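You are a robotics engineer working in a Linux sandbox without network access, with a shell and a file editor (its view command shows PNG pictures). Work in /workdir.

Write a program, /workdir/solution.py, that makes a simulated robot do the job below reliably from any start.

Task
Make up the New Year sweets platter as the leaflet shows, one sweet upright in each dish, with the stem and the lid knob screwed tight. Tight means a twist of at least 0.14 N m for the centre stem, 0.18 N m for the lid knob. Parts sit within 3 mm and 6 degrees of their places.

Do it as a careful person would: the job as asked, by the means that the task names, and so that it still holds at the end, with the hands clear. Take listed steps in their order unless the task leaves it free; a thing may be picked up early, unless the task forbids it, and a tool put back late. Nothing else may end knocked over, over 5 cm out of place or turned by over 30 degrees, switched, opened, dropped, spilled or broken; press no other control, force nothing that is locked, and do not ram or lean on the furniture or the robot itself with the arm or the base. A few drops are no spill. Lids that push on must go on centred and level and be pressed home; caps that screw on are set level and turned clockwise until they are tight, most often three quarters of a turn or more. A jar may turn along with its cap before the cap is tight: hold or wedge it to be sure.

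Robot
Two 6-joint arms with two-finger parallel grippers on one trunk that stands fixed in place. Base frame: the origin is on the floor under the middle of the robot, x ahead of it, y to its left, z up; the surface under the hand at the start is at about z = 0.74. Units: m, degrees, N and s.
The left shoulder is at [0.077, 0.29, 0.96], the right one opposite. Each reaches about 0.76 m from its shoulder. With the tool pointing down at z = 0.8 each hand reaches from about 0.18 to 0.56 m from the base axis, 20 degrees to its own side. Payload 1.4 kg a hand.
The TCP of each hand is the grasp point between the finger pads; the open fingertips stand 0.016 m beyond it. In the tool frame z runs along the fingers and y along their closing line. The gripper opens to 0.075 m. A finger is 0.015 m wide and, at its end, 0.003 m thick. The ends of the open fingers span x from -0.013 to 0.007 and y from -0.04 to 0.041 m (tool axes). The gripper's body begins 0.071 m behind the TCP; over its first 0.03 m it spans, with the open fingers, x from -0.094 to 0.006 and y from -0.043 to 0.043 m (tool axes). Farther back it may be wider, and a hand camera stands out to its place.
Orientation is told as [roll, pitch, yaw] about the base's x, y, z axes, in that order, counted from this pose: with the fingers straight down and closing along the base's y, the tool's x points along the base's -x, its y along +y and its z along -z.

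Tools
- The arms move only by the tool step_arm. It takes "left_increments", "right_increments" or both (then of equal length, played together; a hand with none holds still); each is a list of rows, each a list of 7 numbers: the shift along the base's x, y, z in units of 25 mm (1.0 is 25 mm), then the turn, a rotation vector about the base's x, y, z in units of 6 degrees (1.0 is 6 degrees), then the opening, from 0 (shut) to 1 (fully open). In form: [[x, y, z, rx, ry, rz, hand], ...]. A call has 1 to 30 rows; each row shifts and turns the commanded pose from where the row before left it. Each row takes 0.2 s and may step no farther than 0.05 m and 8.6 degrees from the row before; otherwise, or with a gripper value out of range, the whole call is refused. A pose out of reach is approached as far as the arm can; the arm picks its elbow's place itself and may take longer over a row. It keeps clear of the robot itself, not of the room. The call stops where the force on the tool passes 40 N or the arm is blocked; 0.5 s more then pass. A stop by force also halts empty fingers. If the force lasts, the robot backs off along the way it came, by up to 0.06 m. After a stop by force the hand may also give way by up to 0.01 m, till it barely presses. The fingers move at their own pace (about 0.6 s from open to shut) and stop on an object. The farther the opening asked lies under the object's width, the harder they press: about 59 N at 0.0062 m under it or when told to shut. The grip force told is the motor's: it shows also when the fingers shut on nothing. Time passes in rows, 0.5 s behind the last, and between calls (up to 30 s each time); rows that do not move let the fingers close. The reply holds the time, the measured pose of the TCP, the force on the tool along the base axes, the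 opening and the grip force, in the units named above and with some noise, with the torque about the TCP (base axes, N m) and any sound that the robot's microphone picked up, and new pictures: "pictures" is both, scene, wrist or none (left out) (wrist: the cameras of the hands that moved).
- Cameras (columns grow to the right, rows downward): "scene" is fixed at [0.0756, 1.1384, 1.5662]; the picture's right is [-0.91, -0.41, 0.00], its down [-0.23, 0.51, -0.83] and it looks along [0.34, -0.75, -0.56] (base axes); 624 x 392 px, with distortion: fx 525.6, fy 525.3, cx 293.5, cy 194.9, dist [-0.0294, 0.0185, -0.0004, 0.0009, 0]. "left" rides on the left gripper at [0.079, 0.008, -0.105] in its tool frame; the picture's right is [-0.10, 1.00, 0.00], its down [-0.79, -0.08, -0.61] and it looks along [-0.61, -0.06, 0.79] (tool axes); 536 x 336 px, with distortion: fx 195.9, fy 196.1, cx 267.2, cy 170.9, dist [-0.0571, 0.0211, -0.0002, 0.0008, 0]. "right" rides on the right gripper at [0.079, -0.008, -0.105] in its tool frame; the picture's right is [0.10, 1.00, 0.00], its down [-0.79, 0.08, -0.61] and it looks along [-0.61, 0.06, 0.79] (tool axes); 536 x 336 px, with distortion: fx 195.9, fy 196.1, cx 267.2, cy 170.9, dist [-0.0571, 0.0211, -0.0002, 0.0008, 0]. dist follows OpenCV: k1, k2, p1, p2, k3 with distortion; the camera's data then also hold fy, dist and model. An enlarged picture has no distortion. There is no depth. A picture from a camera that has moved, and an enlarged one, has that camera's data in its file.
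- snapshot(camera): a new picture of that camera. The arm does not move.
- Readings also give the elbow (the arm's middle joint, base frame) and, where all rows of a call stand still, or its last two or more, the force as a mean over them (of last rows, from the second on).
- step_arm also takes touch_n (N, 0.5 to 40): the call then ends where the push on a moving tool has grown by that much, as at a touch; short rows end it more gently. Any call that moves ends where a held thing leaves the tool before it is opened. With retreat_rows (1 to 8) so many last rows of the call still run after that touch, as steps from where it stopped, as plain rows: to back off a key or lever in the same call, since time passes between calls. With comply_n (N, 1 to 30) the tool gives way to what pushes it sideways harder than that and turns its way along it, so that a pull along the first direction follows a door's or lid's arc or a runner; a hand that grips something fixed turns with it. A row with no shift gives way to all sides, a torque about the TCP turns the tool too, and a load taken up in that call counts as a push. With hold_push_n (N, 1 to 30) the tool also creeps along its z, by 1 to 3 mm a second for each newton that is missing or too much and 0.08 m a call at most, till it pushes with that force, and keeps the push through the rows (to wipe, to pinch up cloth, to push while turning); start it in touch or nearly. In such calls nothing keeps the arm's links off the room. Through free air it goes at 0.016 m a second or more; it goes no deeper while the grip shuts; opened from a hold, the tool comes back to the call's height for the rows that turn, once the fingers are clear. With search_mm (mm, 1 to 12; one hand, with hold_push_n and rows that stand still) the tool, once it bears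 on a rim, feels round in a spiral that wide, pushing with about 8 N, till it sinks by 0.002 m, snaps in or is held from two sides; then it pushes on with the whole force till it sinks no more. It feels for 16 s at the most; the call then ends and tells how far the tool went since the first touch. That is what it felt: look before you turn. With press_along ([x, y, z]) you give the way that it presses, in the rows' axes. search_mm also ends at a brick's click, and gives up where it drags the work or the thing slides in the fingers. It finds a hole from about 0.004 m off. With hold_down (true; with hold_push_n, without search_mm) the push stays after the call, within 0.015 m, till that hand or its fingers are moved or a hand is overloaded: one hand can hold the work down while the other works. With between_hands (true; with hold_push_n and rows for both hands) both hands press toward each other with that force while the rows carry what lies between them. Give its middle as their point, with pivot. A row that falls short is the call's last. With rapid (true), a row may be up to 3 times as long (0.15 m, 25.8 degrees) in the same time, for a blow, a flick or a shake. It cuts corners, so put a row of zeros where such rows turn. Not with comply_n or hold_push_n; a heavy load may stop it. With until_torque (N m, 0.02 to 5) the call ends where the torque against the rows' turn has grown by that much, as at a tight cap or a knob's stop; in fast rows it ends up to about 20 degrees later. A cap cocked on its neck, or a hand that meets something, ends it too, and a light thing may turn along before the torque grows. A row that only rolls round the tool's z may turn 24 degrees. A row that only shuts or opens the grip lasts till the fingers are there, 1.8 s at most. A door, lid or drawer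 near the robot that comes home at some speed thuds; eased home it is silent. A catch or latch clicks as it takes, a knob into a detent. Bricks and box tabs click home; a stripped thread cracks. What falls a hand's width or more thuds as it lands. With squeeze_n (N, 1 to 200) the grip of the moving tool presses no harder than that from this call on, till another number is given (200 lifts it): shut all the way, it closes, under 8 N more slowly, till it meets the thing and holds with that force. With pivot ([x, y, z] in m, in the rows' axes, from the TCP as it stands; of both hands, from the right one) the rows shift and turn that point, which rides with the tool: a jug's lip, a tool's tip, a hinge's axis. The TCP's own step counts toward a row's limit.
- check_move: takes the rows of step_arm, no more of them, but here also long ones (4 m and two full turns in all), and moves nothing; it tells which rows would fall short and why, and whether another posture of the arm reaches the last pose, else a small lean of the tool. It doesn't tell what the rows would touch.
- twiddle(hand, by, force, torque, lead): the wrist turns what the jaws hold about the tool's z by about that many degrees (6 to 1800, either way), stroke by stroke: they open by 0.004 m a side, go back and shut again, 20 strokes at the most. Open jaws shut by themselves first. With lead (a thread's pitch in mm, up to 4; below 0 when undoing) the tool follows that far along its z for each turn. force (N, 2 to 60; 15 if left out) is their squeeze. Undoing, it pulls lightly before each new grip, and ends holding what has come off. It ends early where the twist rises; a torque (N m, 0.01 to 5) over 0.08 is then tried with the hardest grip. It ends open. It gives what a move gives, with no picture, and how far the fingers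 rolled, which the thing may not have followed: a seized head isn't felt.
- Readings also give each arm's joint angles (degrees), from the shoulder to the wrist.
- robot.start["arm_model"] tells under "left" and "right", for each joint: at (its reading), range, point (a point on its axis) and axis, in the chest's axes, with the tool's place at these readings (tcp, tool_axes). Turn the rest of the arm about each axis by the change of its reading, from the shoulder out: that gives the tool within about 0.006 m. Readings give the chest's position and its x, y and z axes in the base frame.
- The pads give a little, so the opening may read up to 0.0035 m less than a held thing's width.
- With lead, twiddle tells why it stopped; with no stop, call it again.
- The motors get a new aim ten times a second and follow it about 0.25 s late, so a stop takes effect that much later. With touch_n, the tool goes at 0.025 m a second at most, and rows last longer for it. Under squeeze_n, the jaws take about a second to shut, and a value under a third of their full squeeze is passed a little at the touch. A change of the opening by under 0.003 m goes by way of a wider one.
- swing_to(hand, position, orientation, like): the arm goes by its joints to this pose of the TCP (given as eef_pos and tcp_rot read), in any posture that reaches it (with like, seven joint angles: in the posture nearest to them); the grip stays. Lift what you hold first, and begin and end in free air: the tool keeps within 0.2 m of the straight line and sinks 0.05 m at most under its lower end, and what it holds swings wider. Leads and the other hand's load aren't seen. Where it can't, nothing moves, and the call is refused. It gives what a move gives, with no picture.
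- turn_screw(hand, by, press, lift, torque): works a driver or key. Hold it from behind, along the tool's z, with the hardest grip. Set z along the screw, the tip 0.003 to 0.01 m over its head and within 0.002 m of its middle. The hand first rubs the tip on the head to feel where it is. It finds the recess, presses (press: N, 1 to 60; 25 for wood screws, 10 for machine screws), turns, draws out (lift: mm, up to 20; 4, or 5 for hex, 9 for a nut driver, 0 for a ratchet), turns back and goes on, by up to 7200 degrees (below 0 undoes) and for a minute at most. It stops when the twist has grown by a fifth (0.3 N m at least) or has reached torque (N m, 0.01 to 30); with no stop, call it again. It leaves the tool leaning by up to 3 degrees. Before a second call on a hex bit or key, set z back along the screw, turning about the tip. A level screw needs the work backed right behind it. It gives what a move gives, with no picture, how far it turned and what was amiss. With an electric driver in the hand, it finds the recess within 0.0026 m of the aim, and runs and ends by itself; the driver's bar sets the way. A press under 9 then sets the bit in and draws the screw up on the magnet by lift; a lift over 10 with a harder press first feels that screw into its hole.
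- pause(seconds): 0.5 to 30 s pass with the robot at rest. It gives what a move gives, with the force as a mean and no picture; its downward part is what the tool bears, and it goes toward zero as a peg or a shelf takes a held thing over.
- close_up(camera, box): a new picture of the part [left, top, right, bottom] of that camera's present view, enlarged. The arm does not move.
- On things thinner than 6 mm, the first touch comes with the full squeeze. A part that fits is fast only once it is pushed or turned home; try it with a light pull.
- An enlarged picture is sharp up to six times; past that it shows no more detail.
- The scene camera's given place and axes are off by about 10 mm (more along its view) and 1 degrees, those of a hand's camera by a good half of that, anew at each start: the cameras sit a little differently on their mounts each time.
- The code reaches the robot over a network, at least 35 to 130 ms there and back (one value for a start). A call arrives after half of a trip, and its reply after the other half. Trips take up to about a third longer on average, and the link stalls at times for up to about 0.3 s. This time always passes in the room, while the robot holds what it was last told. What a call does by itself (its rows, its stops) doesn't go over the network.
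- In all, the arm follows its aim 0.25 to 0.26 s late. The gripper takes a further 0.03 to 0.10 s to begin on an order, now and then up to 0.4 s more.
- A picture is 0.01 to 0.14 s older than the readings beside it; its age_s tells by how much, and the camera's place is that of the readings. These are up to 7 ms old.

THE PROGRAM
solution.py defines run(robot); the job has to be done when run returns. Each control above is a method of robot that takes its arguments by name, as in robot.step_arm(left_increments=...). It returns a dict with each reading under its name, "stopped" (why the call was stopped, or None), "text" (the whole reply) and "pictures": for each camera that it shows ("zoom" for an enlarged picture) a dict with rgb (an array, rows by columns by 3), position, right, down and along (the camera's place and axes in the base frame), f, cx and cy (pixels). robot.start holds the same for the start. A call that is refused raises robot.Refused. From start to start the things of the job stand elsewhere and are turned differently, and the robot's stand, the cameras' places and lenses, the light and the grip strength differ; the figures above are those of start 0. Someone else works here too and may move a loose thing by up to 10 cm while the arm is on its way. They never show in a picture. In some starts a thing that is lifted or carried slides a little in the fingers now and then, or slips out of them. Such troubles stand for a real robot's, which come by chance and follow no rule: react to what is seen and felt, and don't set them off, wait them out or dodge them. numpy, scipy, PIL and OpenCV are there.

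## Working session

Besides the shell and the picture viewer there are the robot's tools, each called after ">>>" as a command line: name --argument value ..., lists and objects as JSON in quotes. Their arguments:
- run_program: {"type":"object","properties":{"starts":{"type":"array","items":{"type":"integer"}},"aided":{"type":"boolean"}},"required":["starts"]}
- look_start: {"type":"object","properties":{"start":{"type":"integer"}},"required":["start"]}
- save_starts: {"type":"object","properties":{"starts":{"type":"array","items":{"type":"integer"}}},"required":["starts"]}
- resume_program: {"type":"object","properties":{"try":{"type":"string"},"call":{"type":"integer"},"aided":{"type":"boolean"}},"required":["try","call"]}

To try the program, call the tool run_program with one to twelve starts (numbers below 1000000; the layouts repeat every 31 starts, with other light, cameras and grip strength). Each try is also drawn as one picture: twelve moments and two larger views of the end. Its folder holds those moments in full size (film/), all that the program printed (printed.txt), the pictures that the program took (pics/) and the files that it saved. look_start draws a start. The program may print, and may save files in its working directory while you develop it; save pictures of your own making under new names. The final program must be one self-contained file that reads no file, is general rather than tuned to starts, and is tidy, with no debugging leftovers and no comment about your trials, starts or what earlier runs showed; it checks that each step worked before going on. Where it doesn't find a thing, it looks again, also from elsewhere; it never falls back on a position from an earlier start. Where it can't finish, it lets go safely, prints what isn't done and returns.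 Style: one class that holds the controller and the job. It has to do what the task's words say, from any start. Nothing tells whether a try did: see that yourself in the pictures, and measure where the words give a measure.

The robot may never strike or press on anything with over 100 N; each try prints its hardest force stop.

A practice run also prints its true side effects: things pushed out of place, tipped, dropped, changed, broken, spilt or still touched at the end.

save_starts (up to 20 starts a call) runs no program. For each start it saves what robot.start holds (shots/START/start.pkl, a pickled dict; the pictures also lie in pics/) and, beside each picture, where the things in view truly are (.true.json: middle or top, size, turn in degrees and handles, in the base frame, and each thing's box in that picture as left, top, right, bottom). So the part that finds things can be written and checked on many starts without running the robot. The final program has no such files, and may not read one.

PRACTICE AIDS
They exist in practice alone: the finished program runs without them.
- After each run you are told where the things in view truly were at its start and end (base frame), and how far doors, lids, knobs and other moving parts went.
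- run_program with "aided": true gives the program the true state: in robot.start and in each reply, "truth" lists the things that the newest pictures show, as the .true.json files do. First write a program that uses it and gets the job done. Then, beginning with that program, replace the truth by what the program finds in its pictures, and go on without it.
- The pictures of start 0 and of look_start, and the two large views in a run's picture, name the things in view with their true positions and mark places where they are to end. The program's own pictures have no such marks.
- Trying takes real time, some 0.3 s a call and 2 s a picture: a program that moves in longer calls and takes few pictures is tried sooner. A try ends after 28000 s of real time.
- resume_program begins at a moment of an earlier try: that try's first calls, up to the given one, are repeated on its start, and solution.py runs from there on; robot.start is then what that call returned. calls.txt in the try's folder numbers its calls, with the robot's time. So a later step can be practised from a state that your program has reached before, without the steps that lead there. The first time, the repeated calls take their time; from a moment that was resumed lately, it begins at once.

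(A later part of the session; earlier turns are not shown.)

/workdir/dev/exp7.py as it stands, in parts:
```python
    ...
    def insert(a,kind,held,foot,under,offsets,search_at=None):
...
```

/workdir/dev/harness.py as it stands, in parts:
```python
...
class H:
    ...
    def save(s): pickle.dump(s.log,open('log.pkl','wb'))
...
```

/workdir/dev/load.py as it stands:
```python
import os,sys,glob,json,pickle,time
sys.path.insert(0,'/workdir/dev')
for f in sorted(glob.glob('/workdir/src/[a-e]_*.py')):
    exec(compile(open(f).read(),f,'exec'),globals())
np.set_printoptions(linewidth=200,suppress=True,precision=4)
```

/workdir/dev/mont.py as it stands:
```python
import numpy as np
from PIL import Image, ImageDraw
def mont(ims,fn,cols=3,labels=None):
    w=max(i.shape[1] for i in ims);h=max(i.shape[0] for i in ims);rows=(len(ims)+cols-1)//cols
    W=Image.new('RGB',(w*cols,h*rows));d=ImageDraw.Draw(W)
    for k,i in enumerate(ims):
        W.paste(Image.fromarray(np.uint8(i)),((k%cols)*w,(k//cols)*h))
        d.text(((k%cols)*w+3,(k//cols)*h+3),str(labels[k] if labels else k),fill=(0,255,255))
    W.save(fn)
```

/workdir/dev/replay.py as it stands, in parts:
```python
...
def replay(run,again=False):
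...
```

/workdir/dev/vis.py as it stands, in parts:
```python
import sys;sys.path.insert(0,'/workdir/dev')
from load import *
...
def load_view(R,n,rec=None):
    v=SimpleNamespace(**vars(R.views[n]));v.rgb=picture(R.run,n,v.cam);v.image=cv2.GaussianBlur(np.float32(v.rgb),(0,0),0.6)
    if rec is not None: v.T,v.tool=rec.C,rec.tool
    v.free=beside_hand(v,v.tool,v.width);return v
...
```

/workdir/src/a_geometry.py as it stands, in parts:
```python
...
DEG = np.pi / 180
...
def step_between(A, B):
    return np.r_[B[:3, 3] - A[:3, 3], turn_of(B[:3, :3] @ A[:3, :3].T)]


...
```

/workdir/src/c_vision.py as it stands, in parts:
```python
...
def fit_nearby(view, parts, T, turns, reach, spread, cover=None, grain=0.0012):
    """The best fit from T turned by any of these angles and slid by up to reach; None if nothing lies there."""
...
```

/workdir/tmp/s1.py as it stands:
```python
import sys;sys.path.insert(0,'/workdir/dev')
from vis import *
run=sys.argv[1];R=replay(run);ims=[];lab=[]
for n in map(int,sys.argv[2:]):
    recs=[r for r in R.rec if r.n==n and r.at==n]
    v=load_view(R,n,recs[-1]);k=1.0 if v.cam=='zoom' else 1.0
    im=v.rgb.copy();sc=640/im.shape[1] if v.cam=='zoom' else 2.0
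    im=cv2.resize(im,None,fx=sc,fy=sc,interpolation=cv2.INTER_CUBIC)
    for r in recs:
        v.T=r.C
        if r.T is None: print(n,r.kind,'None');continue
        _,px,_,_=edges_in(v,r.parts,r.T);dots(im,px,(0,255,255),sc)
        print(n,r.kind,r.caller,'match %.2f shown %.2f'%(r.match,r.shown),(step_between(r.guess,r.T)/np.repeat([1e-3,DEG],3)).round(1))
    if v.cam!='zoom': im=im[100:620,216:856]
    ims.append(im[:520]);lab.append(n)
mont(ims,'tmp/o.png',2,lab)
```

```bash
cd /workdir && for s in 3 12 17; do cut -c12-260 runs/018_start$s/out.txt; done
```

```text
  before half [[0.35, 1.53, 0.87, 1.01, 0.7, 0.66], [0.34, 1.55, 0.59, 1.29, 0.6, 0.65]] mid [-0.05 -0.23 -0.21  0.47  0.12  0.12]
  time: 19.7 | left_eef_pos: [0.2511, 0.3358, 0.9564] | left_tcp_rot: [0.5, -9.1, 10.2] | left_ft_force: [1.6, -0.7, 0.6] | left_ft_torque: [0.0, 0.04, 0.08] | left_grip_width: 0.0749 | left_grip_force: 0.1 | left_jo [-0.6  -0.05 -1.16 -1.15 -0.88 -
  after  half [[0.37, 1.16, 1.22, 1.0, 0.84, 0.66], [0.33, 1.21, 1.08, 1.08, 0.61, 0.7]] mid [-0.01 -0.32  0.08 -0.12 -0.04 -0.1 ]
  model [0.36 1.31 0.95 0.8  0.72 0.68]
  right fast mean [-0.2   0.58 -0.47 -0.29  0.   -0.45] sd [0.052 0.086 0.074 0.242 0.093 0.043] first [-0.11  0.07 -0.16  0.02  0.04 -0.04] j4 [-0.27 -0.16 -0.01 -0.41 -0.74 -0.48 -0.38 -0.09 -0.01]
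  right ramp mean [-0.13  0.59 -0.22 -0.1   0.02 -0.41] sd [0.033 0.08  0.051 0.219 0.073 0.012] first [-0.05  0.06 -0.12 -0.1   0.07 -0.01] j4 [-0.2  -0.32 -0.29 -0.33 -0.07  0.03 -0.16 -0.05  0.37]
  right keep mean [-0.02  0.75 -0.28  0.24  0.28 -0.4 ] sd [0.061 0.104 0.011 0.152 0.078 0.009] first [ 0.04  0.01  0.04 -0.1  -0.05  0.  ] j4 [0.14 0.11 0.2  0.28 0.38 0.4  0.07 0.48 0.05]
  before half [[0.38, 1.35, 0.89, 0.65, 0.74, 0.63], [0.38, 1.55, 0.66, 0.66, 0.65, 0.7]] mid [ 0.06 -0.29 -0.02 -0.1   0.14  0.21]
  time: 126.6 | left_eef_pos: [0.4382, 0.0259, 0.893] | left_tcp_rot: [-1.3, -12.0, -36.5] | left_ft_force: [2.7, -1.3, 1.0] | left_ft_torque: [-0.02, -0.01, -0.1] | left_grip_width: 0.0242 | left_grip_force: 0.1 | l [-0.51 -0.12 -0.99 -0.97 -0.9  -
  after  half [[0.44, 1.72, 0.5, 1.0, 0.82, 0.7], [0.45, 1.49, 0.75, 0.9, 0.82, 0.81]] mid [ 0.   -0.09 -0.43  0.2  -0.03 -0.07]
  model [0.36 1.49 0.95 0.8  0.72 0.68]
  left fast mean [-0.    0.4   0.44 -0.35 -0.07 -0.37] sd [0.033 0.191 0.084 0.124 0.061 0.025] first [-0.02  0.15 -0.71  0.35  0.07 -0.12] j4 [-0.   -0.43 -0.54 -0.24 -0.1  -0.38 -0.43 -0.34 -0.35]
  left ramp mean [ 0.12  0.28  0.87 -0.27  0.13 -0.17] sd [0.062 0.135 0.106 0.198 0.071 0.082] first [-0.08 -0.15 -0.19 -0.1  -0.08 -0.13] j4 [-0.37  0.14 -0.18 -0.25 -0.34 -0.4  -0.14 -0.52 -0.46]
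  left keep mean [ 0.41  0.36  1.03 -0.13  0.41 -0.02] sd [0.063 0.125 0.049 0.189 0.099 0.035] first [-0.03 -0.04 -0.06 -0.05  0.01 -0.06] j4 [-0.18 -0.24 -0.06  0.22 -0.14 -0.12 -0.5  -0.16 -0.04]
  end; cpu 1
  before half [[0.35, 1.4, 1.02, 0.66, 0.7, 0.65], [0.3, 1.56, 0.71, 0.9, 0.74, 0.63]] mid [-0.16 -0.21 -0.04  0.09  0.03  0.16]
  time: 17.6 | left_eef_pos: [0.2517, 0.3364, 0.9578] | left_tcp_rot: [-0.2, -9.4, 9.6] | left_ft_force: [0.3, 0.2, -0.3] | left_ft_torque: [-0.07, -0.03, -0.04] | left_grip_width: 0.0746 | left_grip_force: 0.1 | lef [-0.42 -0.05 -0.77 -1.06 -0.69 -
  after  half [[0.41, 1.49, 0.7, 0.91, 0.93, 0.67], [0.25, 1.36, 1.1, 0.65, 0.59, 0.54]] mid [-0.03 -0.17 -0.18  0.04 -0.05 -0.04]
  model [0.36 1.31 0.95 0.8  0.72 0.68]
  right fast mean [-0.12  0.5  -0.26 -0.08  0.   -0.31] sd [0.033 0.069 0.04  0.084 0.089 0.008] first [-0.03 -0.03 -0.08 -0.07 -0.1  -0.01] j4 [-0.15 -0.06 -0.11 -0.23 -0.14 -0.1   0.03  0.05 -0.1 ]
  right ramp mean [-0.09  0.61 -0.16 -0.07  0.04 -0.29] sd [0.042 0.167 0.013 0.184 0.084 0.012] first [ 0.   -0.14 -0.03  0.15 -0.05 -0.  ] j4 [ 0.08 -0.24 -0.33 -0.24 -0.1   0.26  0.02 -0.05  0.1 ]
  right keep mean [ 0.05  0.79 -0.25  0.41  0.31 -0.26] sd [0.032 0.056 0.02  0.124 0.076 0.042] first [ 0.06  0.06 -0.01 -0.07  0.09 -0.01] j4 [0.34 0.38 0.65 0.41 0.42 0.19 0.5  0.39 0.32]
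  before half [[0.32, 1.4, 0.8, 0.7, 0.53, 0.71], [0.39, 1.51, 0.66, 0.7, 0.57, 0.71]] mid [-0.07 -0.25  0.04 -0.15 -0.36 -0.21]
  time: 123.9 | left_eef_pos: [0.4382, 0.0267, 0.893] | left_tcp_rot: [-1.1, -11.8, -36.3] | left_ft_force: [2.3, -2.3, 1.6] | left_ft_torque: [-0.07, -0.07, -0.09] | left_grip_width: 0.0244 | left_grip_force: 0.0 |  [-0.52 -0.15 -0.9  -0.93 -0.67 -
  after  half [[0.34, 1.45, 1.06, 0.57, 0.62, 0.8], [0.37, 1.49, 0.95, 0.66, 0.59, 0.62]] mid [-0.   -0.18 -0.19 -0.05 -0.04 -0.05]
  model [0.36 1.49 0.95 0.8  0.72 0.68]
  left fast mean [-0.19  0.44  0.06 -0.06  0.03 -0.39] sd [0.05  0.208 0.147 0.105 0.062 0.064] first [-0.09  0.08 -0.26 -0.16 -0.08 -0.07] j4 [-0.23  0.11  0.   -0.22 -0.19  0.05 -0.1  -0.05 -0.1 ]
  left ramp mean [ 0.01  0.32  0.37 -0.16  0.2  -0.22] sd [0.056 0.118 0.074 0.111 0.049 0.032] first [-0.1   0.49 -0.17  0.3  -0.01 -0.05] j4 [ 0.14 -0.17 -0.32 -0.16  0.07 -0.18 -0.29 -0.1  -0.13]
  left keep mean [ 0.41  0.19  0.52 -0.13  0.46 -0.08] sd [0.06  0.175 0.077 0.095 0.116 0.055] first [-0.03  0.43 -0.13  0.38  0.15 -0.11] j4 [ 0.25 -0.14 -0.02  0.01 -0.15 -0.32 -0.09 -0.17 -0.13]
  end; cpu 1
  before half [[0.51, 1.23, 1.24, 0.7, 0.76, 0.65], [0.49, 1.41, 0.98, 0.88, 0.67, 0.6]] mid [ 0.13 -0.31 -0.02 -0.04 -0.   -0.11]
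  time: 20.1 | left_eef_pos: [0.2483, 0.3344, 0.9576] | left_tcp_rot: [0.4, -8.7, 10.2] | left_ft_force: [1.3, 0.4, -0.1] | left_ft_torque: [0.02, 0.04, 0.05] | left_grip_width: 0.0749 | left_grip_force: 0.1 | left_j [-0.59 -0.13 -0.96 -0.86 -0.78 -
  after  half [[0.44, 1.31, 0.85, 1.09, 0.76, 0.69], [0.36, 1.24, 0.8, 1.05, 0.55, 0.57]] mid [-0.02 -0.22 -0.01 -0.21 -0.06 -0.  ]
  model [0.36 1.31 0.95 0.8  0.72 0.68]
  right fast mean [-0.12  0.53 -0.06 -0.3   0.12 -0.3 ] sd [0.042 0.112 0.058 0.153 0.106 0.005] first [-0.08  0.13 -0.2  -0.08 -0.19 -0.22] j4 [-0.38 -0.58 -0.4  -0.3  -0.36 -0.17 -0.26 -0.03 -0.33]
  right ramp mean [-0.03  0.61  0.01 -0.14  0.12 -0.3 ] sd [0.043 0.133 0.04  0.21  0.055 0.012] first [-0.04 -0.18 -0.01  0.01  0.07  0.  ] j4 [-0.13 -0.27 -0.41 -0.32 -0.29  0.26  0.02 -0.16  0.  ]
  right keep mean [ 0.07  0.75 -0.16  0.35  0.35 -0.29] sd [0.042 0.106 0.031 0.186 0.085 0.01 ] first [ 0.04  0.01  0.03 -0.11  0.14  0.01] j4 [0.24 0.3  0.44 0.2  0.04 0.7  0.47 0.38 0.27]
  before half [[0.35, 1.59, 0.7, 0.9, 0.85, 0.61], [0.28, 1.7, 0.4, 0.9, 0.71, 0.65]] mid [ 0.13 -0.39  0.1  -0.33  0.18  0.3 ]
  time: 123.9 | left_eef_pos: [0.4375, 0.0252, 0.8914] | left_tcp_rot: [-1.4, -11.5, -36.5] | left_ft_force: [3.2, -2.0, 0.9] | left_ft_torque: [-0.05, -0.02, -0.08] | left_grip_width: 0.0243 | left_grip_force: 0.1 [-0.42  0.42 -1.55 -0.49 -0.98 -0.
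  after  half [[0.45, 1.45, 0.71, 0.79, 0.95, 0.71], [0.44, 1.5, 1.0, 0.64, 0.81, 0.53]] mid [ 0.02 -0.45  0.15 -0.28 -0.03 -0.  ]
  model [0.36 1.49 0.95 0.8  0.72 0.68]
  left fast mean [-0.12  0.15  0.82 -0.35 -0.14 -0.26] sd [0.032 0.172 0.446 0.258 0.058 0.057] first [-0.1   0.2  -0.82  0.41 -0.15 -0.13] j4 [ 0.06 -0.43  0.19 -0.19 -0.51 -0.51 -0.28 -0.35 -0.74]
  left ramp mean [ 0.05  0.23  0.83 -0.45  0.06 -0.04] sd [0.067 0.172 0.143 0.163 0.091 0.075] first [-0.09  0.22  0.26 -0.04  0.09 -0.15] j4 [-0.49 -0.67 -0.48 -0.35 -0.31 -0.7  -0.54 -0.25 -0.28]
  left keep mean [ 0.45  0.04  1.13 -0.3   0.33  0.1 ] sd [0.103 0.162 0.19  0.187 0.078 0.037] first [-0.14 -0.03 -0.24 -0.15 -0.01 -0.07] j4 [-0.45 -0.32 -0.25  0.11 -0.43 -0.43 -0.57 -0.26 -0.23]
  end; cpu 1
```

```bash
cd /workdir && python3 tmp/s1.py 017_start4 290 676 && cp tmp/o.png tmp/o1.png && python3 tmp/s1.py 017_start8 409 419 && python3 -c "
from PIL import Image
a,b=Image.open('/workdir/tmp/o1.png'),Image.open('/workdir/tmp/o.png');c=Image.new('RGB',(1280,a.height+b.height));c.paste(a,(0,0));c.paste(b,(0,a.height));c.save('/workdir/tmp/o.png')"; awk '$1>=384 && $1<=438' runs/017_start8/out.txt | cut -c1-150; python3 - <<'E'
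import pickle,re,collections
c=collections.Counter()
for s in (0,3,4,8,12,17):
    L=pickle.load(open(f'/workdir/runs/017_start{s}/log.pkl','rb'))['log']
    for n,(name,k,r) in enumerate(L):
        for l in r['text'].split('\n'):
            if not re.match(r'(left|right)_|time|chest|(left|right) joints allow',l): c[re.sub(r'[-\d.]+','#',l)[:150]]+=1
for k,v in c.most_common(20): print(v,k)
E
```

```text
290 platter None
290 cream sightings match 0.87 shown 1.00 [-2.5 -5.8  7.   2.2 -1.4 -0.2]
290 cream sightings match 0.87 shown 0.96 [-0.5  0.4  0.9  0.3  0.1 -0.1]
290 cream sightings match 0.83 shown 1.00 [-2.7 -3.3  1.   0.3 -0.9  0.3]
290 green sightings match 0.76 shown 0.36 [-11.   -1.1  -1.6  -2.9   1.2   3.3]
290 jelly sightings match 0.90 shown 1.00 [-3.2  3.7 -1.   0.   0.   0. ]
290 jelly None
290 ingot None
290 ingot sightings match 0.98 shown 0.81 [-2.1  8.  -2.8  0.   0.   5.3]
290 knob None
676 platter None
676 green sightings match 0.68 shown 1.00 [ 8.   2.   2.   3.8 -0.4 -2. ]
676 green sightings match 0.85 shown 0.78 [ 6.5  3.4 -4.5  0.9 -0.6 -2. ]
676 jelly None
676 ingot sightings match 0.90 shown 0.33 [-5.5  0.9  0.9 -0.   0.  -0.4]
409 green None
409 green sightings match 0.98 shown 0.39 [ 3.5 -2.9 -4.  -0.3 -0.7 -0.8]
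409 green None
409 jelly None
409 ingot None
419 platter None
419 green sightings match 1.00 shown 0.64 [-1.4  3.3  1.3 -0.5 -0.   0.7]
419 green sightings match 0.97 shown 0.98 [-1.6  3.6  1.  -0.3  0.2  0.3]
419 green sightings match 0.98 shown 0.49 [ 0.4  8.1 -5.5  1.2 -2.1  1.6]
419 jelly None
419 ingot None
 390  717.5      !! stop: stopped in row 1 (left hand): the force on the tool passed its limit at 40 N (the readings are from after the stop); the com
 390  717.5  PRINT Trying again: stopped in row 1 (left hand): the force on the tool passed its limit at 40 N (the readings are from after the stop); 
 390  717.5  recover 
 392  722.5   check_hold change [-2.  -3.9 -2.8  3.3 -2.   0.8] err mm [-13.9   7.6] z 2.0 yaw 0.6 tilt est 2.7 true 3
 403  735.0   trim [ 6.5 -7.4 18.6] -> [ 45.  -15.6 178.1] 10 calls
 404  735.8   nod -> 149.7 mm over aim, at [434.5 409.  886.7] F [-7.5, -2.6, -4.3] M [0.15, -0.27, 0.04] w 0.0032
 407  738.5  == advance green
 407  738.5  carry left green#5 [375.0 426.8 0.0 y-1] to [464.5 101.2 6.0 y63] seat strain 0.53 tilt 0 at [41.  3.]
 409  741.5  PRINT Trying again: the green dish is not where it was.
 409  741.5  recover 
 412  746.0      !! stop: stopped in row 7 (left hand): the force on the tool passed its limit at 40 N (the readings are from after the stop); the com
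 412  746.0  PRINT Trying again: stopped in row 7 (left hand): the force on the tool passed its limit at 40 N (the readings are from after the stop); 
 412  746.0  recover 
 417  755.3  recognise -> green True [465.6 360.9 0.0 y-56] err mm [-13.4   7.9] z 0.0 yaw 0.5 tilt est 0.0 true 0
 417  755.3  == advance green
 417  755.3  carry left green#6 [504.1 436.7 0.0 y-140] to [464.5 101.2 6.0 y63] seat strain 0.74 tilt 10 at [ 39. -20.]
 419  761.0    look_after -> green [502.5 441.0 0.0 y-140] err mm [-16.5  13. ] z 0.0 yaw 1.2 tilt est 0.0 true 0
 430  771.9    trim [15.8  3.  29.6] -> [-56.3 -23.    4.8] 10 calls
 433  786.2  PRINT Trying again: the fingers don't get down to the green dish.
 433  786.2  recover 
 436  790.7  == advance green
 436  790.7  carry left green#6 [502.5 441.0 0.0 y-140] to [464.5 101.2 6.0 y63] seat strain 0.74 tilt 10 at [ 39. -20.]
 438  793.7  PRINT Trying again: the green dish is not where it was.
 438  793.7  PRINT CAPPED
 438  793.7  end; cpu 88
584 stops so far: #, the hardest at # N
292 taken
85 # times; it has an f, cx and cy of its own
11 left hand out of reach, approached as far as the arm can: row # (row #: joint # at its end (# is at the shoulder); short by # m and # degrees)
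4 stopped in row # (left hand): the torque grew by the amount asked; the commanded pose is now the measured one
2 left hand out of reach, approached as far as the arm can: row # (row #: the arm can't take that pose from this posture; short by # m and # degrees)
2 stopped in row # (left hand): the force on the tool passed its limit at # N (the readings are from after the stop); the commanded pose is now the meas
2 stopped in row # (right hand): the force on the tool passed its limit at # N (the readings are from after the stop); the commanded pose is now the mea
1 heard: thud
1 right hand out of reach, approached as far as the arm can: row # (row #: the arm can't take that pose from this posture; short by # m and # degrees)
```

View /workdir/tmp/o.png

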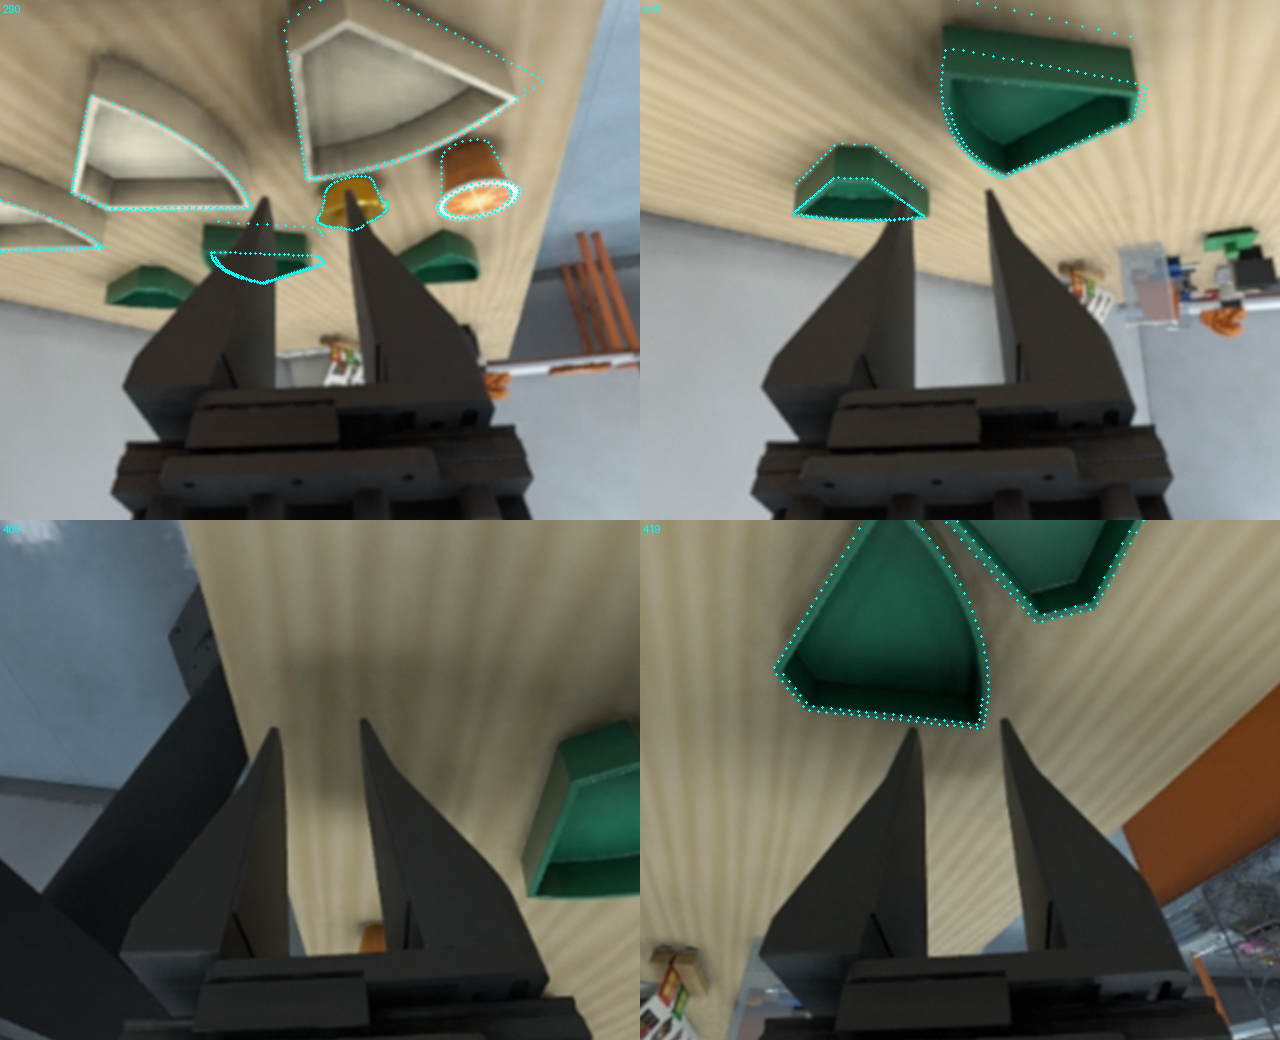

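```bash
cd /workdir
python3 - <<'E'
import pickle,re,collections
for s in (0,3,4,8,12,17):
    L=pickle.load(open(f'/workdir/runs/017_start{s}/log.pkl','rb'))['log']
    for n,(name,k,r) in enumerate(L):
        for l in r['text'].split('\n'):
            if 'out of reach' in l: print(s,n+1,l[50:200],r[l.split()[0]+'_joint angles'])
E
cat > tmp/s4.py <<'E'
import sys;sys.path.insert(0,'/workdir/dev')
from vis import *
for run,n,kind in (('017_start4',290,'cream'),('017_start4',676,'green')):
    R=replay(run);r=[r for r in R.rec if r.n==n and r.at==n and r.kind==kind][0];v=load_view(R,n,r)
    turns=np.array([a+b for a in (0,120,240) for b in (-10,0,10)])*DEG
    for reach in (.012,.02):
        t=time.time();f=fit_nearby(v,r.parts,r.guess,turns,reach,r.spread);print(n,reach,f.match,(step_between(r.guess,f.T)/np.repeat([1e-3,DEG],3)).round(1),time.time()-t)
E
python3 tmp/s4.py
```

```text
0 654 rm can: row 1 (row 1: joint 4 at its end (1 is at the shoulder); short by 0.004 m and 1.0 degrees) [49.8, 61.7, 0.0, 37.6, 84.9, 115.4, 79.8]
0 656 rm can: row 1 (row 1: joint 4 at its end (1 is at the shoulder); short by 0.007 m and 2.0 degrees) [49.8, 62.1, 0.0, 38.5, 85.4, 115.6, 79.7]
0 1115 rm can: row 2 (row 2: the arm can't take that pose from this posture; short by 0.011 m and 2.0 degrees) [50.6, 76.1, 0.0, 17.8, 80.3, 115.2, 84.5]
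4 476 rm can: row 1 (row 1: joint 4 at its end (1 is at the shoulder); short by 0.006 m and 2.0 degrees) [54.9, 71.9, 0.0, 33.0, 87.3, 138.4, 86.1]
8 404 rm can: row 1 (row 1: joint 4 at its end (1 is at the shoulder); short by 0.008 m and 2.0 degrees) [-12.7, 45.5, 0.0, 56.0, 84.0, 79.9, -105.3]
8 405 rm can: row 1 (row 1: joint 4 at its end (1 is at the shoulder); short by 0.014 m and 1.0 degrees) [-12.6, 45.2, 0.0, 53.6, 84.1, 79.3, -105.3]
8 407 rm can: row 1 (row 1: joint 4 at its end (1 is at the shoulder); short by 0.013 m and 1.0 degrees) [-12.6, 44.9, 0.0, 51.5, 84.0, 79.1, -105.3]
8 411 rm can: row 1 (row 1: the arm can't take that pose from this posture; short by 0.0 m and 4.0 degrees) [-13.1, 35.4, 0.0, 115.9, 50.3, 88.0, -100.2]
8 424 rm can: row 1 (row 1: joint 4 at its end (1 is at the shoulder); short by 0.003 m and 2.0 degrees) [-19.0, 65.8, 0.0, 39.0, 80.4, 99.8, 98.3]
8 425 rm can: row 1 (row 1: joint 4 at its end (1 is at the shoulder); short by 0.011 m and 1.0 degrees) [-19.0, 66.2, 0.0, 38.3, 80.5, 100.0, 98.3]
8 426 rm can: row 1 (row 1: joint 4 at its end (1 is at the shoulder); short by 0.004 m and 2.0 degrees) [-19.0, 66.5, 0.0, 38.6, 80.9, 100.2, 98.3]
8 427 rm can: row 1 (row 1: joint 4 at its end (1 is at the shoulder); short by 0.008 m and 3.0 degrees) [-19.0, 67.2, 0.0, 42.3, 81.7, 100.0, 98.3]
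8 428 rm can: row 2 (row 2: joint 4 at its end (1 is at the shoulder); short by 0.008 m and 3.0 degrees) [-19.1, 65.3, 0.0, 49.8, 82.6, 98.6, 98.3]
17 352 arm can: row 1 (row 1: the arm can't take that pose from this posture; short by 0.012 m and 4.0 degrees) [43.0, 69.0, 0.0, 15.3, 75.2, 93.9, 5.5]
290 0.012 0.8962264150943396 [ 3.   7.3  0.4 -0.  -0.1 -0.6] 0.09684228897094727
290 0.02 0.8962264150943396 [ 3.   7.3  0.4 -0.  -0.1 -0.6] 0.09047818183898926
676 0.012 0.6842105263157895 [ 8.   2.   2.   3.8 -0.4 -2. ] 0.08195686340332031
676 0.02 0.6842105263157895 [ 8.   2.   2.   3.8 -0.4 -2. ] 0.06873321533203125
```

```bash
cd /workdir; wc -l src/*.py dev/*.py
```

```text
   245 src/a_geometry.py
   188 src/b_shapes.py
   200 src/c_vision.py
    94 src/d_plan.py
   768 src/e_job.py
     6 dev/build.py
    30 dev/cal.py
     8 dev/ed.py
    16 dev/exp1.py
    49 dev/exp2.py
    16 dev/exp3.py
    28 dev/exp4.py
    50 dev/exp5.py
    61 dev/exp6.py
    83 dev/exp7.py
    22 dev/exp8.py
    26 dev/exp9.py
    40 dev/harness.py
    55 dev/kin.py
    24 dev/lib.py
     5 dev/load.py
     6 dev/mkexp.py
    59 dev/mock.py
    31 dev/mock0.py
     9 dev/mont.py
   133 dev/motion0.py
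    15 dev/plot.py
    44 dev/replay.py
     5 dev/resume.py
    19 dev/resurvey.py
    30 dev/shapefit.py
   104 dev/spy.py
    19 dev/vis.py
    77 dev/vis0.py
  2565 total
```

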